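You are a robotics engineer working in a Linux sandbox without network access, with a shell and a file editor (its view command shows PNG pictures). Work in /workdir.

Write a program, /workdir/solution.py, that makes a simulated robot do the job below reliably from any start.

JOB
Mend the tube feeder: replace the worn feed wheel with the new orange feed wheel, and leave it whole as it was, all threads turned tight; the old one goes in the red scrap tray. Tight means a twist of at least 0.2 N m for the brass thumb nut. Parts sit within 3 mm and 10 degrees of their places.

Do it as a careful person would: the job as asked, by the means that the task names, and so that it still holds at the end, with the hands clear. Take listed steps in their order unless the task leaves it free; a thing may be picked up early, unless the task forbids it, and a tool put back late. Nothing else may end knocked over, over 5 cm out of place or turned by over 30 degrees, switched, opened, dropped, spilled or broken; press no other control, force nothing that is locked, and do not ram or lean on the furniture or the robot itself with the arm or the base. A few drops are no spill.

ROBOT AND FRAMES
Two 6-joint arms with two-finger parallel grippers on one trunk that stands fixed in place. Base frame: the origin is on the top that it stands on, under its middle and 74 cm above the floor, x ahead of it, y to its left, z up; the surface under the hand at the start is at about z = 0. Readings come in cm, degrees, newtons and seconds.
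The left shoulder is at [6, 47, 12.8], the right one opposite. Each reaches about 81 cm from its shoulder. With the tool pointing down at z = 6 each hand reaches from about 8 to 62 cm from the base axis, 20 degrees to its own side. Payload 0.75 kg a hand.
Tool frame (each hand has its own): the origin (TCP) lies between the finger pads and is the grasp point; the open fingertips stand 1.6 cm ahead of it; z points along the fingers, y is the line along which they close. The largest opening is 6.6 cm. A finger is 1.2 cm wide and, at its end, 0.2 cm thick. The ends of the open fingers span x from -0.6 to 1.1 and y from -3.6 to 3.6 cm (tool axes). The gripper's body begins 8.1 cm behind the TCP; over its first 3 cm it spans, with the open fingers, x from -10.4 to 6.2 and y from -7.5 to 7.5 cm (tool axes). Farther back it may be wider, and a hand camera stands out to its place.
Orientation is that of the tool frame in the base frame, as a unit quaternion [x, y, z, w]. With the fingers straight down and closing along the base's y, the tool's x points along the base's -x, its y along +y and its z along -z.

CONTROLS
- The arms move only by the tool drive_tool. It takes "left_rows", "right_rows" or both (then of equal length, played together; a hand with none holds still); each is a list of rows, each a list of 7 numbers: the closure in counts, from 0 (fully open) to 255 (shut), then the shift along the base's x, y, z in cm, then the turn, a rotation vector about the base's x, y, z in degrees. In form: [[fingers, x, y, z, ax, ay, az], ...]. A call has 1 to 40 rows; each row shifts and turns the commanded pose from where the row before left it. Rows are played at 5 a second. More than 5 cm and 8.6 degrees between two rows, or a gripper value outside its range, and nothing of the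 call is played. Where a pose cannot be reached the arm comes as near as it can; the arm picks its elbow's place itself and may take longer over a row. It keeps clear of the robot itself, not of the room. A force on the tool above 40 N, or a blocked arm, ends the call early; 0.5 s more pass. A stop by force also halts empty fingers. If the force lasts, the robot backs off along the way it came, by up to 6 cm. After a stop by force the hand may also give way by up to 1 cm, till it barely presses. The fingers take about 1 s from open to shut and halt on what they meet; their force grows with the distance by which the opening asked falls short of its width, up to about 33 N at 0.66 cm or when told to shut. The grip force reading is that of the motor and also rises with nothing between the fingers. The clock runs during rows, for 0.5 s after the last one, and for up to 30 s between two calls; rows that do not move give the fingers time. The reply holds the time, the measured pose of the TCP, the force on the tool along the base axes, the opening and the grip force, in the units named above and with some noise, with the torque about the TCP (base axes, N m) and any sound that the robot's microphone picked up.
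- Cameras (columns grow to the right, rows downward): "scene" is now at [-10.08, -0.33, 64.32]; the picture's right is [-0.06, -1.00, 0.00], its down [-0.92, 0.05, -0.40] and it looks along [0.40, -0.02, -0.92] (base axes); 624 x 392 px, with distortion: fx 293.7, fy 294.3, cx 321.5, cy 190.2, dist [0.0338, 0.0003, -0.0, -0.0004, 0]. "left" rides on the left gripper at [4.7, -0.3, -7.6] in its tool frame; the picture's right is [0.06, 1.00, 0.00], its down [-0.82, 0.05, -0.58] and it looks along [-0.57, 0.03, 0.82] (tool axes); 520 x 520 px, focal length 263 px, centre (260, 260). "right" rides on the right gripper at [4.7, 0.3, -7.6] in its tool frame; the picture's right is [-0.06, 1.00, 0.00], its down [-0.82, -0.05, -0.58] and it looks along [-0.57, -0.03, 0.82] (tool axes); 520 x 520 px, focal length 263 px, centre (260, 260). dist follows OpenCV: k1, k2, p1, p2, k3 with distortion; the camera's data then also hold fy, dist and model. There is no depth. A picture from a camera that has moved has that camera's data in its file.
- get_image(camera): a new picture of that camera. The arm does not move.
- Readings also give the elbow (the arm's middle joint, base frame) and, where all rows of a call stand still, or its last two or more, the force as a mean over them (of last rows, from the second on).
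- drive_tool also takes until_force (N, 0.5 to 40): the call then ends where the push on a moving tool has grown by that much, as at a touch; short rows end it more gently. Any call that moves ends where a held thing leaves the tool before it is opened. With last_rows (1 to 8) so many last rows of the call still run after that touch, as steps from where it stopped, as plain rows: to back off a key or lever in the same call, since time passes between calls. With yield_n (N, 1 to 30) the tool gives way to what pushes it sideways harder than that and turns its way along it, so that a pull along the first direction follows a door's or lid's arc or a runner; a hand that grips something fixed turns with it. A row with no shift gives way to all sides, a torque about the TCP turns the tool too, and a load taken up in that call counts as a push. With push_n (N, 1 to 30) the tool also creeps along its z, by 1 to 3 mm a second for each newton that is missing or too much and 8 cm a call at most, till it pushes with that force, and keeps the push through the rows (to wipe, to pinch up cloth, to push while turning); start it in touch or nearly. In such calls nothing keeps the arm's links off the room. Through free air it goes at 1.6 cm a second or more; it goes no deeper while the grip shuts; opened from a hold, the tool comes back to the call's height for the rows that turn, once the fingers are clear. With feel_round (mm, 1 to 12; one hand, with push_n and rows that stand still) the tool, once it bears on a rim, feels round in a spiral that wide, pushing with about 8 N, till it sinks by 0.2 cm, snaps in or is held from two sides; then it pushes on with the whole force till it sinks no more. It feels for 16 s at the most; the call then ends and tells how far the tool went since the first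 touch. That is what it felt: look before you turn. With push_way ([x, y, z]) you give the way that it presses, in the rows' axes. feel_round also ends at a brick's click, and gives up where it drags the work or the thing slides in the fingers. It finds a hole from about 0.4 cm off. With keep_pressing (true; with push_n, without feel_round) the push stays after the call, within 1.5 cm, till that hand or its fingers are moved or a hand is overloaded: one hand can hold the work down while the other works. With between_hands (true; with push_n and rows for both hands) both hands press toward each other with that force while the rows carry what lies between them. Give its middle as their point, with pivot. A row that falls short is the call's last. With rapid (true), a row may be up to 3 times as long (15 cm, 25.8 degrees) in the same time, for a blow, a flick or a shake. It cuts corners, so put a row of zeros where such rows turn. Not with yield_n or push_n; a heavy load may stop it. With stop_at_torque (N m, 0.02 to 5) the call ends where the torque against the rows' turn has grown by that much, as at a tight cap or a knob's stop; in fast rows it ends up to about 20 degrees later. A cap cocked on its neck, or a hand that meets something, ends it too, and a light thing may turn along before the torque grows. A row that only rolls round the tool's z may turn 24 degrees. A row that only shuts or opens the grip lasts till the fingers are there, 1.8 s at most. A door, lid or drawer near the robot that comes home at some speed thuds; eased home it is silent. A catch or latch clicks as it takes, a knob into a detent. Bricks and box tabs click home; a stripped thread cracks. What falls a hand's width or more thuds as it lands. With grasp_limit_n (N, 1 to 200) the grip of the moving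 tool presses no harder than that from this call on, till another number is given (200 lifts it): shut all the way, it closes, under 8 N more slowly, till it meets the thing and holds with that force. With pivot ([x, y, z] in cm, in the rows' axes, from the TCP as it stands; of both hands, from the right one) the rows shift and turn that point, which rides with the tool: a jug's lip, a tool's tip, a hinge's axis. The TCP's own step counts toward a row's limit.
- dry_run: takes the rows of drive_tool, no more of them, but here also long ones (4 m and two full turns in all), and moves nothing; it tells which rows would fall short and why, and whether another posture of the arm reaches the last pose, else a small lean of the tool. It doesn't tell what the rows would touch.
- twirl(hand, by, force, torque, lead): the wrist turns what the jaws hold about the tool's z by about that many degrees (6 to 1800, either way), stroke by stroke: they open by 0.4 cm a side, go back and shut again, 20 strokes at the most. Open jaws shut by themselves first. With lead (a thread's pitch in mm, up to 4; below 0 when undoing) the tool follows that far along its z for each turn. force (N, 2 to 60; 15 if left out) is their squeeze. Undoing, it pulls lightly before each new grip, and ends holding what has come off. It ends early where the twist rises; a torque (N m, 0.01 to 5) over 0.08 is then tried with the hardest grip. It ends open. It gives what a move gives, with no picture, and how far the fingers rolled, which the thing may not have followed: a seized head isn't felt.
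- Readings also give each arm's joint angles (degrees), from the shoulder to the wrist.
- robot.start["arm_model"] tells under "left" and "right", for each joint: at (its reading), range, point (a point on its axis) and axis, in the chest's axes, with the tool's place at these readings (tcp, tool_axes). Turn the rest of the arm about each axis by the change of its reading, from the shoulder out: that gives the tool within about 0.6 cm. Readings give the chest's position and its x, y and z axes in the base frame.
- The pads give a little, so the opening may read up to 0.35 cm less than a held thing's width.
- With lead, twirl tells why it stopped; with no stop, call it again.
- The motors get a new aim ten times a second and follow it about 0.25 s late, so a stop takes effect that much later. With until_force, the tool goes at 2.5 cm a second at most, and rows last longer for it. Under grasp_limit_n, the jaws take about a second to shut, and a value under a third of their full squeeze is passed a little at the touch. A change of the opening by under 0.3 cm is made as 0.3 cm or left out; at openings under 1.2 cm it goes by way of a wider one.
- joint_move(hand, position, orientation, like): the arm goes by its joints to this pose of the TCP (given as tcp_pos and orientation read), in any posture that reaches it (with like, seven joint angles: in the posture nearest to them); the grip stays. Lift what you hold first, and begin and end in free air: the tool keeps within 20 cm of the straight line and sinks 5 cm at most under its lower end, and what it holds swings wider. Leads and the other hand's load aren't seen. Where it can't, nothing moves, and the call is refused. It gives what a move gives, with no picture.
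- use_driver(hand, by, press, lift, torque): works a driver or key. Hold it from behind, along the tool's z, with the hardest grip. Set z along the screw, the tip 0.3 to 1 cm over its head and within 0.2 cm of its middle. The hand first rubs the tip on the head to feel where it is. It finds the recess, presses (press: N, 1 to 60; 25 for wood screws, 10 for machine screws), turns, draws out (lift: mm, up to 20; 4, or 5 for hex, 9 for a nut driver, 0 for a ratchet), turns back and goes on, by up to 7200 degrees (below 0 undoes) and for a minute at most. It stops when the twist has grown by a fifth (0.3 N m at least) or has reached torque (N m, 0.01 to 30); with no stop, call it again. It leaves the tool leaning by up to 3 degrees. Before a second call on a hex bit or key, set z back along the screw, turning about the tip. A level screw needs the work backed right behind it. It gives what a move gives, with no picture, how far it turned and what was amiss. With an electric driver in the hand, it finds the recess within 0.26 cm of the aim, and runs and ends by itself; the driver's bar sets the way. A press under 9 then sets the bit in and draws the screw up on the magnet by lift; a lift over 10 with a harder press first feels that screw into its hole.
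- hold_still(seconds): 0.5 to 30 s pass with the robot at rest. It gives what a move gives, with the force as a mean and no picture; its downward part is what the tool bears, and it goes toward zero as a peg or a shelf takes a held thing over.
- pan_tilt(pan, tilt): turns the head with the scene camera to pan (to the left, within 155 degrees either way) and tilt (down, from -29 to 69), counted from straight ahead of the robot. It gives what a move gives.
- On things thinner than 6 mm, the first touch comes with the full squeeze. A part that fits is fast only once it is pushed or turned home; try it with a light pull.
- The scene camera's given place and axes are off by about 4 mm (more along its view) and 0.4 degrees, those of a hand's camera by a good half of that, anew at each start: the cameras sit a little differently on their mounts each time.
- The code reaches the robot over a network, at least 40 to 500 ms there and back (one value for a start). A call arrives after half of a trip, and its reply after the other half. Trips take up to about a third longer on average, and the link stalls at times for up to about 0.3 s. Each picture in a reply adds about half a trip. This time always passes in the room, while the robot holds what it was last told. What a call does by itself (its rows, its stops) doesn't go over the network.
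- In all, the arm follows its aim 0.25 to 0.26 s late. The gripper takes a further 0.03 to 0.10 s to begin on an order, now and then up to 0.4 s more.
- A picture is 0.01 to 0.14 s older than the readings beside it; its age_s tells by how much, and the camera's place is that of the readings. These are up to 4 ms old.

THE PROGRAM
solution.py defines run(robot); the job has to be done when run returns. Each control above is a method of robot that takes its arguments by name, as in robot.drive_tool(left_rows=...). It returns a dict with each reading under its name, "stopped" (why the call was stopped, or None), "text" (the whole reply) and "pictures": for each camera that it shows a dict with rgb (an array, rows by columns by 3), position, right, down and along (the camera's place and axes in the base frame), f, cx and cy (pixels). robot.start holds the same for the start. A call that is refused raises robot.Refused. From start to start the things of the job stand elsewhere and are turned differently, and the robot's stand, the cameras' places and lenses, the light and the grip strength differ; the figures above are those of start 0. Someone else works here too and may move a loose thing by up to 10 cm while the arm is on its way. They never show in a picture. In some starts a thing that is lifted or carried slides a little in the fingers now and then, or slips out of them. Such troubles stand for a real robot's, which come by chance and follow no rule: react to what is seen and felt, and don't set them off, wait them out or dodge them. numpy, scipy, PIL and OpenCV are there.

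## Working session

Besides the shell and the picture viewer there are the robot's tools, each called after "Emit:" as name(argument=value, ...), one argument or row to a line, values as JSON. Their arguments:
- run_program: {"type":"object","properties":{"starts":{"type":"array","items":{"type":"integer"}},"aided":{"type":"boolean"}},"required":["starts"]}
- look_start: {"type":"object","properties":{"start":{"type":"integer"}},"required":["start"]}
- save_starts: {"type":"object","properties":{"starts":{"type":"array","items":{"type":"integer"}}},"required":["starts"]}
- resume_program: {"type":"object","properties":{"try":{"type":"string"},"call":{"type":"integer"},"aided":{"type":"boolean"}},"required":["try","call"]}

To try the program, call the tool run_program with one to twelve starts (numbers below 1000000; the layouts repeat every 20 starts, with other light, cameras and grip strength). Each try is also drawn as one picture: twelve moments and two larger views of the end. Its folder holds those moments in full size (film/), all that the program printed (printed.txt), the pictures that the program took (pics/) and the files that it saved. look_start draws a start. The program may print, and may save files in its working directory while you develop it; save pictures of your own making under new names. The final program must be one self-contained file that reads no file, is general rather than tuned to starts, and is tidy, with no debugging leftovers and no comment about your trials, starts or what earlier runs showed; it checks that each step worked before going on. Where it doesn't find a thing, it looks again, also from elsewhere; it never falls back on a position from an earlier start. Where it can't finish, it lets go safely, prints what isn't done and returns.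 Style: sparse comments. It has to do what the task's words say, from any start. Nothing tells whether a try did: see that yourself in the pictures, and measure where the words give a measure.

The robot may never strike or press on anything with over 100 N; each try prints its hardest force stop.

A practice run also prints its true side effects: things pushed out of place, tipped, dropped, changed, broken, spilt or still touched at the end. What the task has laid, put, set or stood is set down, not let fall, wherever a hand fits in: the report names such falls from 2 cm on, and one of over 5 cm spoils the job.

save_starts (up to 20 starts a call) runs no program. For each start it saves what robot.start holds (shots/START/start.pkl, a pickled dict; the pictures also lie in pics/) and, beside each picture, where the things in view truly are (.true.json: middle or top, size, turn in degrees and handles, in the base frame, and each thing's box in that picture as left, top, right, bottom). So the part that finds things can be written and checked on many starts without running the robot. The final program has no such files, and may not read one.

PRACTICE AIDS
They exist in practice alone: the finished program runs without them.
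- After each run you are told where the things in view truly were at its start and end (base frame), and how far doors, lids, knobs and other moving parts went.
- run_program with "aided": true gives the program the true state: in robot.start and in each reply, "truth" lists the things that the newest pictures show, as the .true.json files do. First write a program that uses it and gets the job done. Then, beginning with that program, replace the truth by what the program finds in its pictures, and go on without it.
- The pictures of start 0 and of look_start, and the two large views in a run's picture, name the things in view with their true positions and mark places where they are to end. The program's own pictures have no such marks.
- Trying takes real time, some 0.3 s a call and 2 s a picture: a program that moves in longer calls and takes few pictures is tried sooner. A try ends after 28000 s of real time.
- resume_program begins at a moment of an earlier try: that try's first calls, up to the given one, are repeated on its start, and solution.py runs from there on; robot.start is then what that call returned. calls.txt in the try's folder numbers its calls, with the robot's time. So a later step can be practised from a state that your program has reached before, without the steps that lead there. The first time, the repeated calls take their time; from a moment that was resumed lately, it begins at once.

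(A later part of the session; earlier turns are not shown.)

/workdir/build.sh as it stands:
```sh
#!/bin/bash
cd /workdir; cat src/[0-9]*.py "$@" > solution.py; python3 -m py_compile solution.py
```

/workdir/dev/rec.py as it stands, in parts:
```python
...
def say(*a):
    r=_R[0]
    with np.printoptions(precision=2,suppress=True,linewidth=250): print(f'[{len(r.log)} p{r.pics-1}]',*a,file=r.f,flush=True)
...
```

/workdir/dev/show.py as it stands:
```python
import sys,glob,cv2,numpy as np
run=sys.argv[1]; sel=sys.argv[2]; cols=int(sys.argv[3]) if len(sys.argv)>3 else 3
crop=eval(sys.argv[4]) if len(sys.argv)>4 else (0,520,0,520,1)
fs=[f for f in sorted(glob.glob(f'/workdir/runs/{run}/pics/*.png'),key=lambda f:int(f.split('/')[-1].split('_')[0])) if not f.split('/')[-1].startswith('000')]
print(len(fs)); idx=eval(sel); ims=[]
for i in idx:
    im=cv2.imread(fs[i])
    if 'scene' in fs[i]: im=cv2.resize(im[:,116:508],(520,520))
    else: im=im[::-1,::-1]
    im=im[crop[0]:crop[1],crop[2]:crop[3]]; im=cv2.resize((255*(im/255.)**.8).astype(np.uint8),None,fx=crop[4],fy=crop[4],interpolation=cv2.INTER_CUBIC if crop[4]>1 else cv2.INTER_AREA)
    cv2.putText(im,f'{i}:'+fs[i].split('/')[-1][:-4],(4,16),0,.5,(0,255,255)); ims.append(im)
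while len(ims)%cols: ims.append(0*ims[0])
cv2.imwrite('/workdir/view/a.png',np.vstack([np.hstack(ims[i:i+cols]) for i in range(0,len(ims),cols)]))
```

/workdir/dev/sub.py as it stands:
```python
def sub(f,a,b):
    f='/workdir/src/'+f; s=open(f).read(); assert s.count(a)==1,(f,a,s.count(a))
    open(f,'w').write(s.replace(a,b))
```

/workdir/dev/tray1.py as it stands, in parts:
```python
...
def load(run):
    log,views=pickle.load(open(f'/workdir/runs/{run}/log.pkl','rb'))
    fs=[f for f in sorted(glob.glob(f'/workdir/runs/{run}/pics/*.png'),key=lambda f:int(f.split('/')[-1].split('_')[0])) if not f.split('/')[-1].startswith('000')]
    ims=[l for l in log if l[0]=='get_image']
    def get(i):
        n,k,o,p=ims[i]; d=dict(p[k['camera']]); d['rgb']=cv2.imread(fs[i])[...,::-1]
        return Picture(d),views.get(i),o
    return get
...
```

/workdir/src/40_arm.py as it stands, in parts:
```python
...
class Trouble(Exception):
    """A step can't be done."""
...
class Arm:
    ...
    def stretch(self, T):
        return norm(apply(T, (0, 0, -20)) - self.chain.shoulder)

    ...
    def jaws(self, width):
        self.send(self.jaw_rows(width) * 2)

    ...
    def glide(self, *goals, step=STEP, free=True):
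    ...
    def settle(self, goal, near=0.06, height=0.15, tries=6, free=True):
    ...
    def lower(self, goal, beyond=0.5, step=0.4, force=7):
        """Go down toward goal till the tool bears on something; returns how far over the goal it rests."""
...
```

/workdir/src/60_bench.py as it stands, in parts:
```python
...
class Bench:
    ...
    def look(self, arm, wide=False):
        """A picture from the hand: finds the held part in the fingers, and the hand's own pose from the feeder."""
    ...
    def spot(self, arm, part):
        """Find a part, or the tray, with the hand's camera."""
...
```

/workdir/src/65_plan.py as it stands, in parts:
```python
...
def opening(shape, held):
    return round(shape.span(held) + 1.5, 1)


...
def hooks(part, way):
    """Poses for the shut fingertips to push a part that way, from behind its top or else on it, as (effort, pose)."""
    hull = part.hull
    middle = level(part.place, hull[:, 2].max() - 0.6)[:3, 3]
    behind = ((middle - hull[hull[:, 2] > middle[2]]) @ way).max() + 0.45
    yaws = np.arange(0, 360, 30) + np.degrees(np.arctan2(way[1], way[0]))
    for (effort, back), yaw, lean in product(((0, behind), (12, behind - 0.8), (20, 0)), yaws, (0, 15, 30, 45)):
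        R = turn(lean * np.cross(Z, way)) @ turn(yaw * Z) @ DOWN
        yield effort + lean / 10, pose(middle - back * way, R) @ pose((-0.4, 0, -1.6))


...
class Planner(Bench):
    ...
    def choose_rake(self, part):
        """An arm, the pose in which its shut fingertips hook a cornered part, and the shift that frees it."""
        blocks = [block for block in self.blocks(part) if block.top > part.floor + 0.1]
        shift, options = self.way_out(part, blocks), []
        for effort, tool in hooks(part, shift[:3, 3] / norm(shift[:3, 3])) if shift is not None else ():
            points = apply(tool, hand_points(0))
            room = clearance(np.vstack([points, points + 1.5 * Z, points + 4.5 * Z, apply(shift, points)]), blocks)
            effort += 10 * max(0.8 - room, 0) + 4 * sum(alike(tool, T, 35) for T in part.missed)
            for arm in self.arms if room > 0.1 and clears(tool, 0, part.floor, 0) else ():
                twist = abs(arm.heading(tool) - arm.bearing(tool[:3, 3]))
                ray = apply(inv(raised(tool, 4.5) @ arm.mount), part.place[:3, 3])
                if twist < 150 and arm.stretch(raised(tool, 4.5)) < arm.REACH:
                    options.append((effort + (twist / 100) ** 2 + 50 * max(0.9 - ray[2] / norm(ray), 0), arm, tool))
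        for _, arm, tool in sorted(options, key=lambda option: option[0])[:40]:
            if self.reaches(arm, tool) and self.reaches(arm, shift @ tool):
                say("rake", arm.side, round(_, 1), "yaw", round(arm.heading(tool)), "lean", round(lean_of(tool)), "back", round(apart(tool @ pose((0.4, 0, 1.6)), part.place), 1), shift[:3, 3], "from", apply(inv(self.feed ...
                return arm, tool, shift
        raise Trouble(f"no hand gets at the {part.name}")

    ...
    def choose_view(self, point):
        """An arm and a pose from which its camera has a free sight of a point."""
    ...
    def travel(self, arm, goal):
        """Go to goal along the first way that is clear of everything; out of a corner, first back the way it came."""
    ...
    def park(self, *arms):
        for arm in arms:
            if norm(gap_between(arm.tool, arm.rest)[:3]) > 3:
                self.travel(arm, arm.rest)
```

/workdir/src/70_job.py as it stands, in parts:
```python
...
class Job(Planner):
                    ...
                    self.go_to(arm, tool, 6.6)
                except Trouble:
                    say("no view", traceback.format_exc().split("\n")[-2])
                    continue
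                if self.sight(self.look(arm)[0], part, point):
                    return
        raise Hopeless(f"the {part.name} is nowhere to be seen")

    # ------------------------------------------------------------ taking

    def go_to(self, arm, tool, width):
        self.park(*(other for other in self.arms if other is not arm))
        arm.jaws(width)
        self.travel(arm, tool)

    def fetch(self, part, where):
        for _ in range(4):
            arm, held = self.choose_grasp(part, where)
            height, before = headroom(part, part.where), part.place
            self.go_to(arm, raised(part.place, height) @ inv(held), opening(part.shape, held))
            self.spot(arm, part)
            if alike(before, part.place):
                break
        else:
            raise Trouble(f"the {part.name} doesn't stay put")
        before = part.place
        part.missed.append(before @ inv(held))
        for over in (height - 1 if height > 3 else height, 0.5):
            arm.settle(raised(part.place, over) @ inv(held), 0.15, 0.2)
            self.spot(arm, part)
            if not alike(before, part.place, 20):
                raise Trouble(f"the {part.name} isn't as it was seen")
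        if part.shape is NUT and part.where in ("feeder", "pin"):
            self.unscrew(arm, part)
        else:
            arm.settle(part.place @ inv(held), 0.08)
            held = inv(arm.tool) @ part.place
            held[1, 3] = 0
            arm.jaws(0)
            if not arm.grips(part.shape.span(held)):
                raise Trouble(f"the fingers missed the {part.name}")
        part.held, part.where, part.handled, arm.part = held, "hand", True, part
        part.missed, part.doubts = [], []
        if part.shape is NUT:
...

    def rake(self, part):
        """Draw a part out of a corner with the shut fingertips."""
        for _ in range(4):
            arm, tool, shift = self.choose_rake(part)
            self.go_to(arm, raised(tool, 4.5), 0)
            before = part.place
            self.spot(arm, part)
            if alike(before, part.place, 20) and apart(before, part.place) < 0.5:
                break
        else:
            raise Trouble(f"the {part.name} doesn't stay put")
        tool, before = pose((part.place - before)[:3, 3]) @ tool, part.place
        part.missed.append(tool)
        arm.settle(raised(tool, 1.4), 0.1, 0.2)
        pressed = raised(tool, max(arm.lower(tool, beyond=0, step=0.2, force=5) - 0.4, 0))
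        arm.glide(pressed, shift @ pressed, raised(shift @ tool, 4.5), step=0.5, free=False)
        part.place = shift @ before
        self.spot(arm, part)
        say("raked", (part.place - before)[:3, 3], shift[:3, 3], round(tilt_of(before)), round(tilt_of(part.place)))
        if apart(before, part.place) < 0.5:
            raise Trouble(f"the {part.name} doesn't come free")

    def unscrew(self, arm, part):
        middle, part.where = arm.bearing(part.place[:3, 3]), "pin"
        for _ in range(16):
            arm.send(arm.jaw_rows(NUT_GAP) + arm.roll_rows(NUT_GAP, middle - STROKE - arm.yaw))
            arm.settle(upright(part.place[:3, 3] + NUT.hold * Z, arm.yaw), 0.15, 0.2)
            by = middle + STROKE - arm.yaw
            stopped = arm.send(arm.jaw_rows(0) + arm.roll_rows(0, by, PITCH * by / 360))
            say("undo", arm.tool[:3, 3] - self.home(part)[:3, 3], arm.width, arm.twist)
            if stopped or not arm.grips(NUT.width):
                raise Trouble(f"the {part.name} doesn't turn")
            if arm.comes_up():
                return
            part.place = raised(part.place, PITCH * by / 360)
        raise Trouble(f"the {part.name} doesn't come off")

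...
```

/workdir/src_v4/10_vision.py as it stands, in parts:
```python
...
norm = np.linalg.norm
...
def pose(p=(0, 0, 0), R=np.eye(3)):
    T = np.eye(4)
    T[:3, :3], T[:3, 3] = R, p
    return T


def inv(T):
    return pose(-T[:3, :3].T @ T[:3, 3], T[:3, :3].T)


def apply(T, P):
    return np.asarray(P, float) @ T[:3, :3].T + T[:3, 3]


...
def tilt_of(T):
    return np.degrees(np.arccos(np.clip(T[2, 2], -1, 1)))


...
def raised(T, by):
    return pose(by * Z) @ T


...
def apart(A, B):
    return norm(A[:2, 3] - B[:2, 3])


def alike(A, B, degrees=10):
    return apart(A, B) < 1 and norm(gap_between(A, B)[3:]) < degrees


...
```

```bash
cd /workdir && cat src/40_arm.py | sed -n 20,250p; grep -n "^NUT\b\|^NUT =" -A8 src/20_models.py; sed -n '/def feeder_blocks/,/^def /p' src/50_room.py
```

```text
def counts(width):
    return int(round(np.interp(width, (0, 1.0, 1.9, 3.0, 4.0, 5.0, 6.6), (255, 220, 180, 140, 100, 60, 0))))


class Arm:
    """Moves by true poses: joint offsets are learnt from pictures, sag and friction are fed forward."""

    PLAY = np.array([0.24, 0.62, 0.38, 0.08, 0.04, 0.22])
    REACH, STEP = 59.8, 2.5

    def __init__(self, robot, side):
        self.robot, self.side = robot, side
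        self.sign = 1 if side == "left" else -1
        self.chain = Chain(robot.start, side)
        self.grip = 0
        self.error = np.zeros(12)
        self.local = np.square([0.3, 0.3, 0.2, 0.4, 0.4, 0.4])
        self.doubt = np.diag(np.r_[np.square([1.5, 0.6, 0.8, 3, 3, 3]), self.local])
        self.mount = self.part = self.way_in = None
        self.rest = upright((20, 35 * self.sign, 26), 0)
        self.take(robot.start)
        self.last_seen = self.read
        self.slack, self.sag = np.zeros(6), np.array([0, -0.5, -0.75, 0, 0, 0])
        self.aim = self.chain.forward(self.q + self.sag)[0]
        if norm(turn_of(self.aim[:3, :3] @ DOWN.T)) < 3:
            self.aim[:3, :3] = DOWN
        self.sag = self.chain.solve(self.aim, self.q)[0] - self.q

    def take(self, reply):
        side = self.side
        self.read = pose(reply[side + "_tcp_pos"], Rotation.from_quat(reply[side + "_orientation"]).as_matrix())
        self.q = self.chain.solve(self.read, np.array(reply[side + "_joint angles"])[self.chain.used])[0]
        self.width = reply[side + "_gripper_width"]
        self.drag, self.push = norm(reply[side + "_force"][:2]), reply[side + "_force"][2]
        self.twist = -float(np.dot(reply[side + "_torque"], self.read[:3, 2]))

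    def touches(self):
        return abs(self.push) > 6.5 or self.drag > 14

    def true_at(self, q):
        return moved(self.chain.forward(q + self.error[:6])[0], self.error[6:])

    @property
    def tool(self):
        return self.true_at(self.q)

    def bearing(self, p):
        return np.degrees(np.arctan2(*(p - self.chain.shoulder)[1::-1]))

    def heading(self, T):
        """The tool's yaw, counted within the wrist's range."""
        middle = self.bearing(T[:3, 3])
        return middle + wrap(yaw_of(T) - middle)

    @property
    def yaw(self):
        return self.heading(self.tool)

    def stretch(self, T):
        return norm(apply(T, (0, 0, -20)) - self.chain.shoulder)

    def within(self, T):
        """The pose, drawn toward the shoulder as far as it needs to be reached."""
        way = (self.chain.shoulder - T[:3, 3]) * (1, 1, 0)
        while self.stretch(T) > self.REACH:
            T = pose(0.2 * way / norm(way)) @ T
        return T

    def aloft(self, T, z):
        """A pose at that height over T; a tool that leans far is upright there."""
        S = raised(T, z - T[2, 3])
        return self.within(upright(S[:3, 3], yaw_of(T)) if lean_of(T) > 25 and z > T[2, 3] + 4 else S)

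    def joints_for(self, T, near):
        q, ok = self.chain.solve(moved(T, -self.error[6:]), near + self.error[:6])
        q = q - self.error[:6]
        return q, ok and bool(((q > self.chain.limits[:, 0] + 1) & (q < self.chain.limits[:, 1] - 1)).all())

    def learn(self, seen, noise):
        """Take in a tool pose seen in a picture, with its covariance."""
        step = gap_between(self.last_seen, self.read)
        travel = norm(step[:3]) + norm(step[3:]) / 20
        self.last_seen = self.read
        self.doubt[6:, 6:] += np.diag(self.local) * min(0.002 + travel / 100, 0.3)
        H = np.hstack([self.chain.forward(self.q)[1], np.eye(6)])
        K = self.doubt @ H.T @ np.linalg.inv(H @ self.doubt @ H.T + noise)
        start = self.error.copy()
        for _ in range(3):
            self.error = start + K @ (gap_between(self.tool, seen) + H @ (self.error - start))
        self.doubt = self.doubt - K @ H @ self.doubt

    def send(self, rows, free=False, **options):
        """Play rows and keep track of the commanded pose; returns why they were cut short, if they were."""
        before, stopped = self.q, None
        for i in range(0, len(rows), 40):
            part = [[int(row[0]), *map(float, row[1:])] for row in rows[i:i + 40]]
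            reply = self.robot.drive_tool(**{self.side + "_rows": part}, **options)
            self.take(reply)
            self.grip = part[-1][0]
            for row in part:
                self.aim = moved(self.aim, np.array(row[1:]))
            stopped = reply["stopped"] or ("out of reach" if "out of reach" in reply["text"] else None)
            if stopped:
                self.aim = self.chain.forward(self.q + self.sag)[0]
                break
        lag, step = self.chain.solve(self.aim, self.q)[0] - self.q, self.q - before
        self.slack = np.clip(lag - self.sag, -self.PLAY, self.PLAY)
        if free and not stopped and not self.touches():
            self.slack += 0.7 * (np.sign(self.slack) * self.PLAY - self.slack) * (step * np.sign(self.slack) > 0.1)
            self.sag = lag - self.slack
        if stopped and "left the tool" in stopped:
            raise Slipped("it slipped out of the fingers")
        return stopped

    def jaw_rows(self, width):
        return [[counts(width), 0, 0, 0, 0, 0, 0]]

    def roll_rows(self, width, by, rise=0.0):
        """Rows that turn the wrist's last joint alone."""
        n = int(abs(by) / 23.5) + 1
        return [[counts(width), *(-self.aim[:3, 2] * rise / n), *(-self.aim[:3, 2] * by / n)]] * n

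    def rise_rows(self, width, by):
        n = int(abs(by) / 0.5) + 1
        return [[counts(width), *(-self.aim[:3, 2] * by / n), 0, 0, 0]] * n

    def jaws(self, width):
        self.send(self.jaw_rows(width) * 2)

    def between(self, A, B, step):
        spin = self.heading(B) - self.heading(A)
        gap = gap_between(moved(A, np.r_[0, 0, 0, spin * Z]), B)
        n = int(max(norm(gap[:3]) / step, (abs(spin) + norm(gap[3:])) / 7.5)) + 1
        return [moved(moved(A, np.r_[0, 0, 0, spin * s * Z]), gap * s) for s in np.arange(1, n + 1) / n]

    def commands(self, goals, step=STEP):
        """The poses to ask for, so as to go along straight lines through true poses; None where out of reach."""
        path, q = [], self.q
        for A, B in zip([self.tool, *goals], goals):
            for T in self.between(A, B, step):
                q, ok = self.joints_for(T, q)
                if not ok:
                    return None
                path.append(q)
            path.append(q)
        q, slack, poses = self.q, self.slack, []
        for i, goal in enumerate(path):
            ahead = path[min(i + 2, len(path) - 1)] - q
            slack = slack + (np.sign(ahead) * self.PLAY - slack) * np.clip(np.abs(ahead) / 0.06, 0, 1)
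            poses.append(self.chain.forward(goal + self.sag + slack)[0])
            q = goal
        return poses

    def can(self, *goals):
        poses = self.commands(goals)
        if poses is None:
            return False
        poses = poses[::-(len(poses) // 40 + 1)][::-1]
        rows = [[self.grip, *map(float, gap_between(A, B))] for A, B in zip([self.aim] + poses, poses)]
        try:
            return "every row is in reach" in self.robot.dry_run(**{self.side + "_rows": rows})["text"]
        except self.robot.Refused:
            return False

    def glide(self, *goals, step=STEP, free=True):
        poses = self.commands(goals, step)
        if poses is None:
            raise Trouble(f"the {self.side} arm can't reach {goals[-1][:3, 3].round(1)}")
        rows = []
        for A, B in zip([self.aim] + poses, poses):
            gap = gap_between(A, B)
            parts = int(max(norm(gap[:3]) / 4.8, norm(gap[3:]) / 8.4)) + 1
            rows += [[self.grip, *(gap / parts)]] * parts
        stopped = self.send(rows, free)
        if stopped:
            raise Trouble(f"the {self.side} arm was stopped: {stopped}")

    def settle(self, goal, near=0.06, height=0.15, tries=6, free=True):
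        for _ in range(tries):
            gap = gap_between(self.tool, goal)
            if norm(gap[:2]) < near and abs(gap[2]) < height and norm(gap[3:]) < 0.8:
                return
            if self.push > 6.5:
                goal, gap[2] = raised(goal, max(-gap[2], 0) + 0.15), height
            self.glide(raised(goal, -gap[2]) if abs(gap[2]) < 0.7 * height else goal, step=0.8, free=free)

    def lower(self, goal, beyond=0.5, step=0.4, force=7):
        """Go down toward goal till the tool bears on something; returns how far over the goal it rests."""
        asked = self.tool[2, 3] - goal[2, 3]
        while asked > -beyond:
            asked = max(asked - step, -beyond)
            self.glide(raised(goal, asked), step=0.3, free=False)
            left = self.tool[2, 3] - goal[2, 3]
            say("  lower", round(asked, 2), round(left, 2), self.push, gap_between(goal, self.tool)[:2])
            if left - asked > 0.6 or left - asked > 0.25 and self.push > force:
                break
        return self.tool[2, 3] - goal[2, 3]

    def relax(self):
        self.glide(self.tool, free=False)

    def comes_up(self):
        """Pull lightly on what the fingers hold, and go back if it stays."""
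        start, asked = self.tool[2, 3], 0.0
        for by in [0.8] + [0.3] * 8:
            self.send(self.rise_rows(0, by) + self.jaw_rows(0))
            asked += by
            say("  pull", round(asked, 2), round(self.tool[2, 3] - start, 2), self.push, self.width)
            if self.tool[2, 3] - start > 0.55:
                return True
            if self.push < -16:
                break
        self.send(self.rise_rows(0, -min(asked, 1.2)))
        return False

    def grips(self, width):
        return abs(self.width - width + 0.1) < 0.4

    def picture(self):
        pic = Picture(self.robot.get_image(camera=self.side)["pictures"][self.side])
        if self.mount is None:
            given = inv(self.read) @ pic.given
            fit = fit_edges(pic, inv(given), lambda eye: finger_edges(self.width), (8, 5, 3, 2, 1, 0.7),
                            (0.2, 0.2, 0.25, 0.15, 0.15, 0.15), pose(given[:3, 3]))
            say("mount", self.side, round(fit.share, 2), gap_between(given, inv(fit.pose)))
            if fit.share < 0.5:
                raise Trouble(f"the {self.side} camera doesn't show the fingers clearly")
            self.mount = inv(fit.pose)
        mask_fingers(pic, self.mount, self.width)
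        return pic
240:NUT = Shape(nut_edges, "brass", (0, 0, 1), 1.4, 0.45, hold=1.25, pin=11.2,
241-            rests=((0, 0), (90, 1), (180, 2), (53, 1)), profile=((0.78, -1), (1.4, -0.3), (1.4, 1)))
242-BRIDGE = Shape(bridge_edges, "pale", (1.4, 9.5, 0.5), 0, 0.5, period=180, hold=1.4, pin=11.2)
243-SPACER = Shape(spacer_edges, "black", (0, 0, 0.8), 1.0, 0.35, hold=1.1, pin=10.4, rests=ROLLS)
244-WORN = Shape(worn_edges, "brown", (0, 0, 1), 2.2, 0.5, hold=1.0, pin=10.4, rests=ROLLS)
245-WHEEL = Shape(wheel_edges, "orange", (0, 0, 1), 2.2, 0.5, period=60, hold=1.0, pin=10.4, rests=ROLLS)
246-TRAY = Shape(tray_edges, "red", (4.5, 5.5, 1.5), 1.0, 0.7, period=180)
247-FEEDER = Shape(None, "other", (4.15, 9.66, 2.5), 0, 0.6, period=180)
248-FEEDER.ring = outline((4.5, 11.8), 1.5, -1, 2.0)
def feeder_blocks(T, good):
    sizes = [(0, 0, (4.5, 11.8), 0, PLATE), (0, 0, (4.15, 9.66), 0, DECK),
             (0, good, (0, 0), 2.2, 7.6), (0, good, (0, 0), 1.0, 9.2)]
    sizes += [(7.5, -4.5, (3.5, half), 0, top) for half, top in ((2.1, 3.4), (1.8, 4.0), (1.3, 4.5))]
    sizes += [(x, y, (0, 0), 0.65, 1.25) for x, y, _ in rectangle(3.61, 10.91, 0)]
    for s in (1, -1):
        sizes += [(3.5 * s, 0, (0.6, 0.45), 0, 7.0), (0, POST * s, (0, 0), 0.8, 11.2),
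                  (0, SHAFT * s, (0, 0), 0.5, 10.4)]
    return [Block(T @ pose((x, y, 0)), *size) for x, y, *size in sizes]


class Part:
    """place: its pose when it lies, on a floor of that height; held: its pose in the tool's axes.

    where: feeder (at home), pin (loose on it), hand, tray, table (upright on it), astray (lying otherwise),
    unseen (not in the last scene picture) or lost.
    missed: the tool's poses in grasps that failed; doubts: places where it seemed to lie but wasn't got.
    """

    def __init__(self, name, shape, home=None, where="feeder"):
        self.name, self.shape, self.home, self.where = name, shape, home, where
        self.place = self.held = None
        self.floor, self.handled, self.missed, self.doubts = 0.0, False, [], []

    @property
    def span(self):
        return self.shape.span(self.held)

    @property
    def hull(self):
        return apply(self.place, self.shape.hull)

    def blocks(self):
        shape = self.shape
        if shape is TRAY:
            sizes = [(0, 0, (5.5, 6.5), 0, TRAY_FLOOR)]
            for s in (1, -1):
                sizes += [(5.35 * s, 0, (0.15, 6.5), 0, 3), (0, 6.35 * s, (5.5, 0.15), 0, 3)]
            return [Block(self.place @ pose((x, y, 0)), *size) for x, y, *size in sizes]
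        spread = shape.half[2] * np.sin(np.radians(tilt_of(self.place)))
        return [Block(self.place, shape.half, shape.radius + spread, self.hull[:, 2].max())]


def whole_feeder(good):
```

```bash
cd /workdir && python3 - <<'EOF'
import pickle, numpy as np
log,views=pickle.load(open('runs/025_start2/log.pkl','rb'))
for i in range(436,449):
    n,k,o,p=log[i]
    rows=k.get('right_rows')
    print(i,n,{a:b for a,b in k.items() if 'rows' not in a}, None if rows is None else (len(rows), np.round(np.sum(rows,0)[1:4],2)), o['right_tcp_pos'], o['right_force'], o.get('stopped'))
EOF
grep "^\[43[2-9]\|^\[44" runs/025_start2/log.txt | cut -c1-330 | grep -v "fallen\|find "; python3 dev/show.py 025_start2 "[74,75,76]" 3
```

```text
436 drive_tool {} (23, array([  0.59,  26.4 , -18.98])) [19.64, -8.7, 7.25] [1.0, 1.7, 3.2] None
[44 p11] undo [0.06 0.06 1.53] 2.69 -0.10347174867267257
[432 p74] rake right 26.8 yaw -16 lean 15 back 0.0 [ 3.18 -3.18  0.  ] from [ 5.46 -8.17  0.94]
[433 p74] travel left [20. 35. 26.] 0 via [15.1  3.  26. ] [20. 35. 26.]
[436 p74] travel right [19.63 -8.97  7.3 ] -16 via [ 19.3 -35.2  26.2] [19.6 -9.  26.2]
[438 p75] look right True 0.7 130 [ 0.01 -0.05 -0.18 -0.02 -0.04  0.01] at [ 6.63 -8.47  7.1 ] -16 O[10.1,21.9,1.0]/2/0 O[13.0,-2.3,6.6]/-90/0 B[13.0,0.0,9.8]/-90/0 N[19.8,-0.2,1.0]/-123/0 N[18.4,-8.1,1.0]/-99/0 W[13.0,2.3,6.6]/-90/0 T[15.0,-27.0,1.5]/-90/0
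[438 p75] note right thumb nut table 0.0 [18.91 -8.49  1.05] 0 0
[443 p75]   lower 1.3 1.4 1.4 [0.16 0.15]
[444 p75]   lower 1.1 0.98 1.6 [ 0.03 -0.06]
[445 p75]   lower 0.9 0.92 1.0 [0.07 0.  ]
[446 p75]   lower 0.7 0.81 4.5 [0.09 0.01]
[447 p75]   lower 0.5 0.79 9.0 [0.11 0.04]
[449 p76] look right True 0.85 93 [-0.01  0.02 -0.08 -0.03 -0.35 -0.04] at [  9.34 -11.78   7.36] -16 O[10.1,21.9,1.0]/2/0 O[13.0,-2.3,6.6]/-90/0 B[13.0,0.0,9.8]/-90/0 N[19.8,-0.2,1.0]/-123/0 N[18.4,-8.0,1.0]/-100/0 W[13.0,2.3,6.6]/-90/0 T[15.0,-27.0,1.5]/-90/0
[449 p76] note right thumb nut table 0.0 [18.9  -8.45  1.05] 0 0
[449 p76] raked [-0.02  0.04  0.  ] [ 3.18 -3.18  0.  ] 0 0
[449 p76] TROUBLE the right thumb nut doesn't come free O[10.1,21.9,1.0]/2/0 O[13.0,-2.3,6.6]/-90/0 B[13.0,0.0,9.8]/-90/0 N[19.8,-0.2,1.0]/-123/0 N[18.4,-8.0,1.0]/-100/0 W[13.0,2.3,6.6]/-90/0 T[15.0,-27.0,1.5]/-90/0
[449 p76] ==== bring right thumb nut table -> feeder robot 830s real 1018s
133Traceback (most recent call last):
  File "<stdin>", line 6, in <module>
KeyError: 'right_tcp_pos'
```

View /workdir/view/a.png

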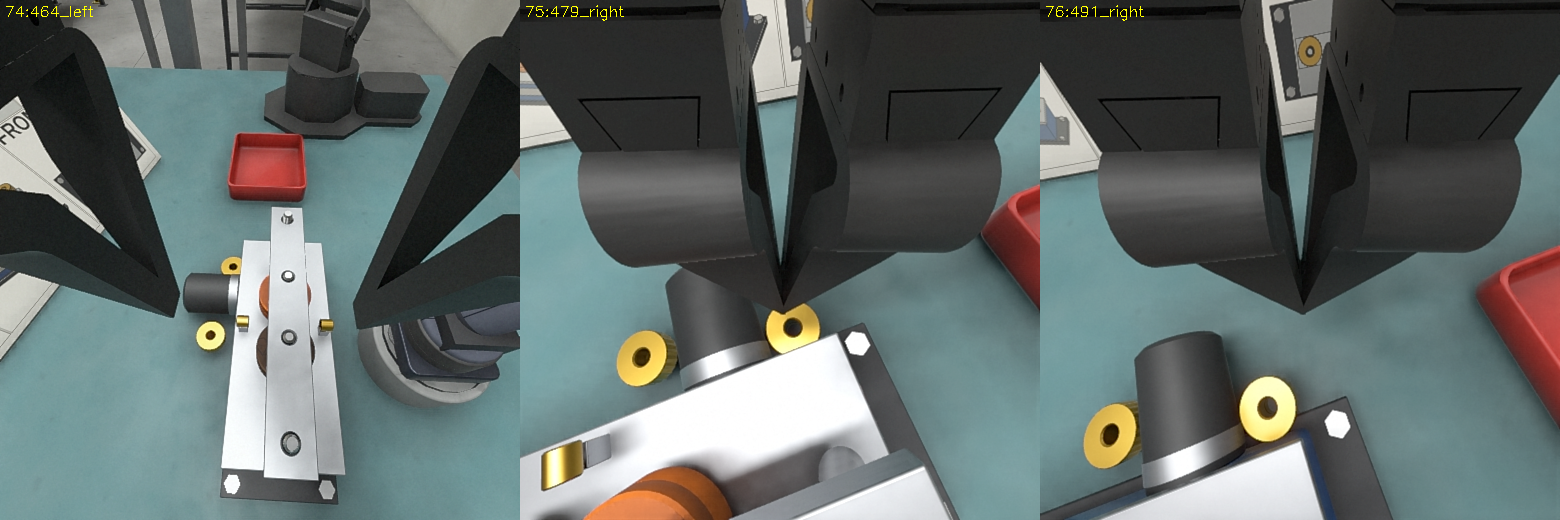

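```bash
cd /workdir && for f in runs/02[45]_start*/log.txt; do awk -v f=$f '/\] note/{note=$0} /\] rake /{r=$0; n0=note} /  lower/{if(r)l=$0} /\] raked|TROUBLE/{ if(r && l){ split(n0,a," "); print substr(f,6,12), r, "tilt", a[length(a)], "||", substr(l,index(l,"lower"),22), "||", substr($0,index($0,"]")+2,45)}; r=""; l=""}' $f; done | sed 's/\[[0-9]* p[0-9]*\] rake //' | cut -c1-220
```

```text
024_start15/ right 4.4 yaw 41 lean 30 back 1.4 [ 4.35 -1.16  0.  ] from [  5.88 -11.09   0.87] tilt 46 || lower 0 0.1 1.9 [0.03  || raked [ 3.28 -1.43  0.15] [ 4.35 -1.16  0.  ]
024_start15/ left 3.3 yaw 1 lean 15 back 0.9 [2.25 3.9  0.  ] from [6.37 0.34 0.71] tilt 55 || lower 0 0.42 2.5 [ 0.1 || raked [ 0.87  3.03 -0.05] [2.25 3.9  0.  ] 53
024_start15/ left 3.0 yaw -75 lean 30 back 1.4 [1.93 0.52 0.  ] from [6.77 1.3  1.2 ] tilt 91 || lower 0 0.02 1.4 [0.04 || raked [ 1.75 -0.01 -0.04] [1.93 0.52 0.  ] 90
024_start2/l right 11.0 yaw 157 lean 45 back 1.7 [ 3.18 -3.18  0.  ] from [ 6.69 -8.29  1.27] tilt 11 || lower 0.03 0.5 6.2 [-0 || raked [ 1.12 -0.61 -0.01] [ 3.18 -3.18  0.  ]
024_start2/l right 0.9 yaw 165 lean 0 back 0.5 [ 3.18 -3.18  0.  ] from [ 7.71 -9.03  1.15] tilt 53 || lower 0.33 0.68 7.5 [0 || raked [ 2.65 -1.88 -0.38] [ 3.18 -3.18  0.  ]
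024_start8/l left 0.2 yaw -15 lean 0 back 1.5 [3.18 3.18 0.  ] from [9.28 1.06 0.65] tilt 55 || lower 0 -0.05 0.3 [-0. || raked [ 2.28  2.75 -0.16] [3.18 3.18 0.  ] 53
025_start1/l right 0.5 yaw 105 lean 0 back 1.8 [-0.52 -1.93  0.  ] from [  7.46 -13.77   1.01] tilt 0 || lower 0.08 0.53 7.7 [0 || raked [-0.22 -0.91 -0.03] [-0.52 -1.93  0.  ]
025_start1/l right 20.1 yaw 180 lean 15 back 0.7 [2. 0. 0.] from [6.19 1.43 1.23] tilt 91 || lower 0.29 0.72 8.3 [  || raked [ 1.15 -0.09 -0.12] [2. 0. 0.] 90 90
025_start1/l right 3.0 yaw 90 lean 0 back 1.1 [1.   1.73 0.  ] from [7.35 1.23 1.2 ] tilt 90 || lower 0 -0.1 0.9 [ 0.0 || raked [ 0.63  1.87 -0.05] [1.   1.73 0.  ] 90
025_start1/l right 18.6 yaw 179 lean 15 back 1.0 [ 2.25 -3.9   0.  ] from [ 6.65 -8.59  0.9 ] tilt 0 || lower 0.3 0.65 6.9 [0. || raked [-0.02 -0.19 -0.1 ] [ 2.25 -3.9   0.  ]
025_start1/l right 16.7 yaw 162 lean 30 back 1.8 [ 1.41 -1.41  0.  ] from [ 6.68 -8.83  0.89] tilt 0 || lower 0.3 0.78 5.8 [-0 || raked [ 0.77 -0.81 -0.04] [ 1.41 -1.41  0.  ]
025_start1/l right 20.1 yaw -75 lean 0 back 0.4 [1.41 1.41 0.  ] from [6.55 4.53 0.89] tilt 180 || lower 0.22 0.66 9.4 [0 || raked [0.71 0.74 0.12] [1.41 1.41 0.  ] 180 1
025_start13/ left 22.4 yaw 16 lean 15 back 0.0 [3.18 3.18 0.  ] from [6.11 0.32 0.86] tilt 0 || lower 0.56 0.82 8.4 [  || raked [0.82 0.84 0.02] [3.18 3.18 0.  ] 0 53
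025_start13/ left 1.6 yaw -91 lean 15 back 0.5 [2.25 3.9  0.  ] from [6.84 0.91 1.05] tilt 53 || lower 0.3 0.73 9.9 [-0 || TROUBLE the right thumb nut isn't where it wa
025_start2/l right 20.3 yaw 6 lean 45 back 1.0 [ 3.18 -3.18  0.  ] from [ 5.8  -8.24  1.  ] tilt 0 || lower 0.22 0.86 7.7 [- || TROUBLE the right thumb nut isn't where it wa
025_start2/l right 21.7 yaw 84 lean 45 back 1.0 [ 3.18 -3.18  0.  ] from [ 5.64 -8.24  1.  ] tilt 0 || lower 0.49 0.97 5.3 [0 || TROUBLE the right thumb nut isn't where it wa
025_start2/l right 26.8 yaw -16 lean 15 back 0.0 [ 3.18 -3.18  0.  ] from [ 5.46 -8.17  0.94] tilt 0 || lower 0.5 0.79 9.0 [0. || raked [-0.02  0.04  0.  ] [ 3.18 -3.18  0.  ]
025_start8/l right 4.0 yaw 94 lean 30 back 1.3 [ 3.9  -2.25  0.  ] from [ 6.42 -9.87  1.04] tilt 54 || lower 0 0.4 7.0 [-0.17 || raked [ 3.74 -2.   -0.01] [ 3.9  -2.25  0.  ]
025_start8/l right 17.2 yaw 157 lean 45 back 1.8 [ 3.18 -3.18  0.  ] from [ 6.38 -8.26  1.07] tilt 0 || lower 0.17 0.81 8.5 [- || raked [ 3.05 -3.01  0.02] [ 3.18 -3.18  0.  ]
```

```bash
cd /workdir && awk '/DROP/{n++} n==5' /tmp/l8.txt | head -8; echo; awk '/DROP/{n++} n==2' /tmp/l15.txt | head -8; echo; awk '/DROP/{n++} n==5' /tmp/l1.txt | head -50; echo; grep -B3 "no room\|slipped out" /tmp/l1.txt /tmp/l8.txt | cut -c1-170
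```

```text
[541 p115] DROP [ 6.7 -8.8  4.7]
[554 p118] rake right 5.8 yaw -18 lean 30 back 1.8 [ 3.18 -3.18  0.  ] from [ 6.81 -8.87  1.13]
[558 p119] TROUBLE the left thumb nut isn't where it was seen
[564 p120] rake right 6.0 yaw -18 lean 30 back 1.8 [ 3.18 -3.18  0.  ] from [ 6.77 -8.91  1.  ]
[568 p121] TROUBLE the left thumb nut isn't where it was seen
[574 p122] rake right 6.0 yaw -18 lean 30 back 1.8 [ 3.18 -3.18  0.  ] from [ 6.77 -8.9   1.  ]
[578 p123] TROUBLE the left thumb nut isn't where it was seen
[584 p124] rake right 6.0 yaw -18 lean 30 back 1.8 [ 3.18 -3.18  0.  ] from [ 6.79 -8.91  1.  ]

[257 p54] DROP [ 5.7 -7.9  4.2]
[267 p57] note left thumb nut table 0.0 [29.26 -2.17  1.01] -15 0
[269 p57] rake right 19.8 yaw -18 lean 30 back 1.0 [ 3.18 -3.18  0.  ] from [ 6.26 -8.09  1.01]
[273 p58] TROUBLE the left thumb nut isn't where it was seen
[283 p61] note left thumb nut table 0.0 [29.25 -2.16  1.02] -15 0
[285 p61] rake right 19.9 yaw -18 lean 30 back 1.0 [ 3.18 -3.18  0.  ] from [ 6.25 -8.09  1.02]
[289 p62] TROUBLE the left thumb nut isn't where it was seen
[299 p65] note left thumb nut table 0.0 [29.25 -2.16  1.01] -15 0

[608 p121] DROP [ 6.5 -0.2  2.9]
[618 p124] TROUBLE no hand gets at the left thumb nut
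[627 p127] TROUBLE no hand gets at the left thumb nut
[636 p130] TROUBLE no hand gets at the left thumb nut
[645 p133] TROUBLE no hand gets at the left thumb nut
[654 p136] TROUBLE no hand gets at the left thumb nut
[663 p139] TROUBLE no hand gets at the left thumb nut
[841 p172] SAMPLE [ 6.5 -0.2  2.9] FAIL 390 s

/tmp/l1.txt-[460 p89] rake right 20.1 yaw -75 lean 0 back 0.4 [1.41 1.41 0.  ] from [6.55 4.53 0.89]
/tmp/l1.txt-[475 p91] raked [0.71 0.74 0.12] [1.41 1.41 0.  ] 180 180
/tmp/l1.txt-[479 p92] grasp left thumb nut right 88.2 yaw 180 lean 170 tool lean 10
/tmp/l1.txt:[491 p96] TROUBLE there is no room on the table for the left thumb nut
--
/tmp/l8.txt-[132 p24] note left thumb nut astray 0.0 [30.7   3.26  1.06] -20 45
/tmp/l8.txt-[135 p25] note left thumb nut astray 0.0 [30.71  3.31  1.17] -23 52
/tmp/l8.txt-[137 p26] note left thumb nut astray 0.0 [30.9   3.21  1.34] -27 53
/tmp/l8.txt:[141 p27] TROUBLE there is no room on the table for the left thumb nut
--
/tmp/l8.txt-[362 p74] note left thumb nut astray 0.0 [25.45 -7.68  0.92] 90 180
/tmp/l8.txt-[364 p75] note left thumb nut astray 0.0 [25.41 -7.63  0.88] 90 180
/tmp/l8.txt-[366 p76] note left thumb nut astray 0.0 [25.33 -7.55  0.94] 90 180
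/tmp/l8.txt:[369 p76] TROUBLE it slipped out of the fingers
--
/tmp/l8.txt-[393 p83] lay spot left thumb nut 26.4 [ 32.   -16.     1.39] tilt 90 yaw 91 lean 41
/tmp/l8.txt-[413 p87] grasp left thumb nut right 43.1 yaw -89 lean 50 tool lean 41
/tmp/l8.txt-[429 p91] lay spot left thumb nut 17.9 [32. -4.  1.] tilt 0 yaw 85 lean 50
/tmp/l8.txt:[431 p91] TROUBLE it slipped out of the fingers
```

```bash
cd /workdir && cat > /tmp/e.py <<'EOF'
exec(open('/workdir/dev/sub.py').read())
sub('65_plan.py', '''    for (effort, back), yaw, lean in product(((0, behind), (12, behind - 0.8), (20, 0)), yaws, (0, 15, 30, 45)):
''', '''    for (effort, back), yaw, lean in product(((0, behind), (20, 0)), yaws, (0, 15, 30, 45)):
''')
sub('65_plan.py', '''                ray = apply(inv(raised(tool, 4.5) @ arm.mount), part.place[:3, 3])
                if twist < 150 and arm.stretch(raised(tool, 4.5)) < arm.REACH:
                    options.append((effort + (twist / 100) ** 2 + 50 * max(0.9 - ray[2] / norm(ray), 0), arm, tool))
''', '''                if twist < 150 and arm.stretch(raised(tool, 4.5)) < arm.REACH:
                    options.append((effort + (twist / 100) ** 2, arm, tool))
''')
s=open('/workdir/src/70_job.py').read()
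a=s.index('    def rake(self, part):'); b=s.index('    def unscrew(')
s=s[:a]+'''    def rake(self, part):
        """Draw a part out of a corner with the shut fingertips."""
        before = self.inspect(part)
        arm, tool, shift = self.choose_rake(part)
        part.missed.append(tool)
        self.go_to(arm, raised(tool, 4.5), 0)
        self.look(arm)
        arm.settle(raised(tool, 1.4), 0.1, 0.2)
        pressed = raised(tool, max(arm.lower(tool, beyond=0, step=0.2, force=5) - 0.4, 0))
        arm.glide(pressed, shift @ pressed, raised(shift @ tool, 4.5), step=0.5, free=False)
        part.place = pose(shift[:3, 3] / 2) @ before
        after = self.inspect(part)
        say("raked", (after - before)[:3, 3], shift[:3, 3], round(tilt_of(before)), round(tilt_of(after)))
        if apart(before, after) < 0.5:
            raise Trouble(f"the {part.name} doesn't come free")

'''+s[b:]
open('/workdir/src/70_job.py','w').write(s)
sub('70_job.py', '''    # ------------------------------------------------------------ taking

    def go_to(self, arm, tool, width):
        self.park(*(other for other in self.arms if other is not arm))
        arm.jaws(width)
        self.travel(arm, tool)

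''', '''    def inspect(self, part):
        arm, tool = self.choose_view(part.place[:3, 3])
        self.go_to(arm, tool, 6.6)
        self.spot(arm, part)
        return part.place

    def go_to(self, arm, tool, width):
        self.park(*(other for other in self.arms if other is not arm))
        arm.jaws(width)
        self.travel(arm, tool)

    # ------------------------------------------------------------ taking

''')
sub('70_job.py', '''            self.go_to(arm, raised(part.place, height) @ inv(held), opening(part.shape, held))
            self.spot(arm, part)
            if alike(before, part.place):
                break
        else:
            raise Trouble(f"the {part.name} doesn't stay put")
        before = part.place
        part.missed.append(before @ inv(held))
''', '''            part.missed.append(before @ inv(held))
            self.go_to(arm, raised(part.place, height) @ inv(held), opening(part.shape, held))
            self.spot(arm, part)
            if alike(before, part.place):
                break
            part.missed.pop()
        else:
            raise Trouble(f"the {part.name} doesn't stay put")
        before = part.place
''')
EOF
python3 /tmp/e.py; grep -n "def alike" -A5 src/*.py; sed -n '/def hand_points/,/^def [a-z]/p' src/50_room.py
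```

```text
src/10_vision.py:84:def alike(A, B, degrees=10):
src/10_vision.py-85-    return apart(A, B) < 1 and norm(gap_between(A, B)[3:]) < degrees
src/10_vision.py-86-
src/10_vision.py-87-
src/10_vision.py-88-# ---------------------------------------------------------------- pictures and edge fitting
src/10_vision.py-89-
def hand_points(width):
    """Points over the gripper, in the tool's axes."""
    points = []
    for h in (-1.6, -0.6, 0.5, 1.7, 3, 4.5, 6, 7.5):
        near, far, thick = (np.interp(h, (-1.6, 4.5), ends) for ends in ((-0.1, -2.8), (0.9, 2.6), (0.25, 2.8)))
        points += [(x, side * (width / 2 + y), -h) for side in (1, -1) for y in (0, thick)
                   for x in np.linspace(near, far, 2 if h < 0 else 4)]
    for xs, ys, hs in (((-3, 2.5), (-7.5, 7.5), (8, 10.3)), ((4, 6.2), (-1.2, 1.2), (7.5, 9.5)),
                       ((-10.6, -4), (-2.2, 2.2), (9.5, 14)), ((-4, 4), (-4, 4), (15, 23))):
        xs, ys = (np.linspace(a, b, int((b - a) / 2.6) + 2) for a, b in (xs, ys))
        points += [(x, y, -h) for x in xs for y in ys for h in hs]
    return np.array(points)


def clears(tool, width, floor, tips):
```

```bash
cd /workdir && ./build.sh dev/rec.py dev/t_corner.py
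```

```text
(no output)
```

Emit:
run_program(
  starts=[13,2,8,15,7,18],
  aided=true,
)

```text
start 13: the program ran to its end; ended at 1701 s after 834 calls; force stops 0; side effects: none; picture: runs/026_start13/film.png
truly, at the start (base frame, cm): orange feed wheel middle [32.9, 6.0, 1.0], turned 1.0 degrees; orange feed wheel middle [18.0, 2.7, 6.6], turned -90.0 degrees; bearing bridge middle [18.0, 5.0, 9.8], turned -90.0 degrees; brass thumb nut middle [18.0, 13.0, 11.3], turned -90.0 degrees; brass thumb nut middle [18.0, -3.0, 11.3], turned -90.0 degrees; worn feed wheel middle [18.0, 7.3, 6.6], turned -90.0 degrees; scrap top [20.0, -22.0, 0.4], turned -90.0 degrees; leaflet middle [47.2, 9.6, 13.3], turned -92.0 degrees; red scrap tray middle [20.0, -22.0, 1.5], turned -90.0 degrees
truly, at the end (base frame, cm): orange feed wheel middle [32.9, 6.0, 1.0], turned 1.0 degrees; orange feed wheel middle [18.0, 2.7, 6.6], turned -90.0 degrees; bearing bridge middle [18.0, 5.0, 9.8], turned -90.0 degrees; brass thumb nut middle [6.6, 16.0, 1.0], turned 19.0 degrees; brass thumb nut middle [18.0, -3.0, 11.3], turned -90.0 degrees; worn feed wheel middle [18.0, 7.3, 6.6], turned -90.0 degrees; scrap top [20.0, -22.0, 0.4], turned -90.0 degrees; red scrap tray middle [20.0, -22.0, 1.5], turned -90.0 degrees; leaflet middle [47.2, 9.6, 13.3], turned -92.0 degrees
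Trying the left thumb nut again: the left thumb nut isn't as it was seen.
+ + + + +

start 2: the program ran to its end; ended at 858 s after 469 calls; force stops 0; side effects: none; picture: runs/026_start2/film.png
truly, at the start (base frame, cm): orange feed wheel middle [10.1, 21.9, 1.0], turned 2.0 degrees; orange feed wheel middle [13.0, -2.3, 6.6], turned -90.0 degrees; bearing bridge middle [13.0, 0.0, 9.8], turned -90.0 degrees; brass thumb nut middle [13.0, 8.0, 11.3], turned -90.0 degrees; brass thumb nut middle [13.0, -8.0, 11.3], turned -90.0 degrees; worn feed wheel middle [13.0, 2.3, 6.6], turned -90.0 degrees; scrap top [15.0, -27.0, 0.4], turned -90.0 degrees; leaflet middle [46.8, -11.6, 13.3], turned -103.0 degrees; red scrap tray middle [15.0, -27.0, 1.5], turned -90.0 degrees
truly, at the end (base frame, cm): orange feed wheel middle [10.1, 21.9, 1.0], turned 2.0 degrees; orange feed wheel middle [13.0, -2.3, 6.6], turned -90.0 degrees; bearing bridge middle [13.0, 0.0, 9.8], turned -90.0 degrees; brass thumb nut middle [25.6, 4.4, 1.0], turned 128.0 degrees; brass thumb nut middle [13.0, -8.0, 11.3], turned -90.0 degrees; worn feed wheel middle [13.0, 2.3, 6.6], turned -90.0 degrees; scrap top [15.0, -27.0, 0.4], turned -90.0 degrees; red scrap tray middle [15.0, -27.0, 1.5], turned -90.0 degrees; leaflet middle [46.8, -11.6, 13.3], turned -103.0 degrees
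+ + + + +

start 8: the program ran to its end; ended at 1291 s after 734 calls; force stops 0; side effects: none; picture: runs/026_start8/film.png
truly, at the start (base frame, cm): orange feed wheel middle [14.3, 23.4, 1.0], turned -117.0 degrees; orange feed wheel middle [18.0, 2.7, 6.6], turned -90.0 degrees; bearing bridge middle [18.0, 5.0, 9.8], turned -90.0 degrees; brass thumb nut middle [18.0, 13.0, 11.3], turned -90.0 degrees; brass thumb nut middle [18.0, -3.0, 11.3], turned -90.0 degrees; worn feed wheel middle [18.0, 7.3, 6.6], turned -90.0 degrees; scrap top [20.0, -22.0, 0.4], turned -90.0 degrees; leaflet middle [49.0, -6.1, 13.3], turned -95.0 degrees; red scrap tray middle [20.0, -22.0, 1.5], turned -90.0 degrees
truly, at the end (base frame, cm): orange feed wheel middle [14.3, 23.4, 1.0], turned -117.0 degrees; orange feed wheel middle [18.0, 2.7, 6.6], turned -90.0 degrees; bearing bridge middle [18.0, 5.0, 9.8], turned -90.0 degrees; brass thumb nut middle [32.5, 8.8, 1.0], turned -98.0 degrees; brass thumb nut middle [18.0, -3.0, 11.3], turned -90.0 degrees; worn feed wheel middle [18.0, 7.3, 6.6], turned -90.0 degrees; scrap top [20.0, -22.0, 0.4], turned -90.0 degrees; red scrap tray middle [20.0, -22.0, 1.5], turned -90.0 degrees; leaflet middle [49.0, -6.1, 13.3], turned -95.0 degrees
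Trying the left thumb nut again: it slipped out of the fingers.
+ + + + +

start 15: the program ran to its end; ended at 1610 s after 971 calls; force stops 0; side effects: none; picture: runs/026_start15/film.png
truly, at the start (base frame, cm): orange feed wheel middle [35.6, 7.9, 1.0], turned -176.0 degrees; orange feed wheel middle [23.0, 2.7, 6.6], turned -90.0 degrees; bearing bridge middle [23.0, 5.0, 9.8], turned -90.0 degrees; brass thumb nut middle [23.0, 13.0, 11.3], turned -90.0 degrees; brass thumb nut middle [23.0, -3.0, 11.3], turned -90.0 degrees; worn feed wheel middle [23.0, 7.3, 6.6], turned -90.0 degrees; scrap top [25.0, -22.0, 0.4], turned -90.0 degrees; red scrap tray middle [25.0, -22.0, 1.5], turned -90.0 degrees; leaflet middle [52.3, 4.2, 13.3], turned -82.0 degrees
truly, at the end (base frame, cm): orange feed wheel middle [35.6, 7.9, 1.0], turned -176.0 degrees; orange feed wheel middle [23.0, 2.7, 6.6], turned -90.0 degrees; bearing bridge middle [23.0, 5.0, 9.8], turned -90.0 degrees; brass thumb nut middle [30.1, 6.1, 1.2], turned 41.0 degrees; brass thumb nut middle [41.5, -30.9, 1.0], turned 155.0 degrees; worn feed wheel middle [23.0, 7.3, 6.6], turned -90.0 degrees; scrap top [25.4, -22.3, 0.4], turned -89.0 degrees; red scrap tray middle [25.4, -22.3, 1.5], turned -89.0 degrees
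Trying the left thumb nut again: the left thumb nut doesn't come free.
Trying the left thumb nut again: no hand gets at the left thumb nut.
Trying the left thumb nut again: no hand gets at the left thumb nut.
Trying the left thumb nut again: no hand gets at the left thumb nut.
Trying the left thumb nut again: no hand gets at the left thumb nut.
Trying the left thumb nut again: no hand gets at the left thumb nut.
Trying the left thumb nut again: no hand gets at the left thumb nut.
Trying the right thumb nut again: the right thumb nut isn't where it was seen.
+ + - + +

start 7: the program ran to its end; ended at 241 s after 146 calls; force stops 0; side effects: none; picture: runs/026_start7/film.png
truly, at the start (base frame, cm): orange feed wheel middle [26.3, 29.2, 1.0], turned -11.0 degrees; orange feed wheel middle [28.0, -7.3, 6.6], turned -90.0 degrees; bearing bridge middle [28.0, -5.0, 9.8], turned -90.0 degrees; brass thumb nut middle [28.0, 3.0, 11.3], turned -90.0 degrees; brass thumb nut middle [28.0, -13.0, 11.3], turned -90.0 degrees; worn feed wheel middle [28.0, -2.7, 6.6], turned -90.0 degrees; scrap top [30.0, -32.0, 0.4], turned -90.0 degrees; red scrap tray middle [30.0, -32.0, 1.5], turned -90.0 degrees; leaflet middle [63.2, -2.2, 13.3], turned -73.0 degrees
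truly, at the end (base frame, cm): orange feed wheel middle [26.3, 29.2, 1.0], turned -11.0 degrees; orange feed wheel middle [28.0, -7.3, 6.6], turned -90.0 degrees; bearing bridge middle [28.0, -5.0, 9.8], turned -90.0 degrees; brass thumb nut middle [25.7, 15.9, 1.0], turned 9.0 degrees; brass thumb nut middle [28.0, -13.0, 11.3], turned -90.0 degrees; worn feed wheel middle [28.0, -2.7, 6.6], turned -90.0 degrees; scrap top [30.0, -32.0, 0.4], turned -90.0 degrees; red scrap tray middle [30.0, -32.0, 1.5], turned -90.0 degrees

start 18: the program ran to its end; ended at 1523 s after 1075 calls; force stops 0; side effects: none; picture: runs/026_start18/film.png
truly, at the start (base frame, cm): orange feed wheel middle [22.8, 7.0, 1.0], turned 22.0 degrees; orange feed wheel middle [33.0, 7.7, 6.6], turned -90.0 degrees; black spacer middle [33.0, 7.7, 8.4], turned -90.0 degrees; bearing bridge middle [33.0, 10.0, 9.8], turned -90.0 degrees; brass thumb nut middle [33.0, 18.0, 11.3], turned -90.0 degrees; brass thumb nut middle [33.0, 2.0, 11.3], turned -90.0 degrees; worn feed wheel middle [33.0, 12.3, 6.6], turned -90.0 degrees; scrap top [35.0, -17.0, 0.4], turned -90.0 degrees; red scrap tray middle [35.0, -17.0, 1.5], turned -90.0 degrees; leaflet middle [64.2, 17.4, 13.3], turned -105.0 degrees
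truly, at the end (base frame, cm): orange feed wheel middle [22.8, 7.0, 1.0], turned 22.0 degrees; black spacer middle [33.0, 12.3, 8.4], turned -90.0 degrees; orange feed wheel middle [33.0, 7.7, 6.6], turned -90.0 degrees; black spacer middle [33.0, 7.7, 8.4], turned -90.0 degrees; bearing bridge middle [33.0, 10.0, 9.8], turned -90.0 degrees; brass thumb nut middle [39.6, 1.5, 3.0], turned -23.0 degrees; worn feed wheel middle [33.0, 12.3, 6.6], turned -90.0 degrees; scrap top [35.0, -17.0, 0.4], turned -90.0 degrees; red scrap tray middle [35.0, -17.0, 1.5], turned -90.0 degrees
Trying the left thumb nut again: no hand gets at the left thumb nut.
Trying the left thumb nut again: no hand gets at the left thumb nut.
Trying the left thumb nut again: no hand gets at the left thumb nut.
Trying the left thumb nut again: no hand gets at the left thumb nut.
Trying the left thumb nut again: no hand gets at the left thumb nut.
Trying the left thumb nut again: no hand gets at the left thumb nut.
Trying the left thumb nut again: no hand gets at the left thumb nut.
Trying the left thumb nut again: no hand gets at the left thumb nut.
Trying the left thumb nut again: no hand gets at the left thumb nut.
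Trying the left thumb nut again: no hand gets at the left thumb nut.
Trying the left thumb nut again: no hand gets at the left thumb nut.
Trying the left thumb nut again: no hand gets at the left thumb nut.
Trying the left thumb nut again: no hand gets at the left thumb nut.
Trying the right thumb nut again: no hand gets at the right thumb nut.
Trying the right thumb nut again: no hand gets at the right thumb nut.
Trying the right thumb nut again: no hand gets at the right thumb nut.
- + + -
```

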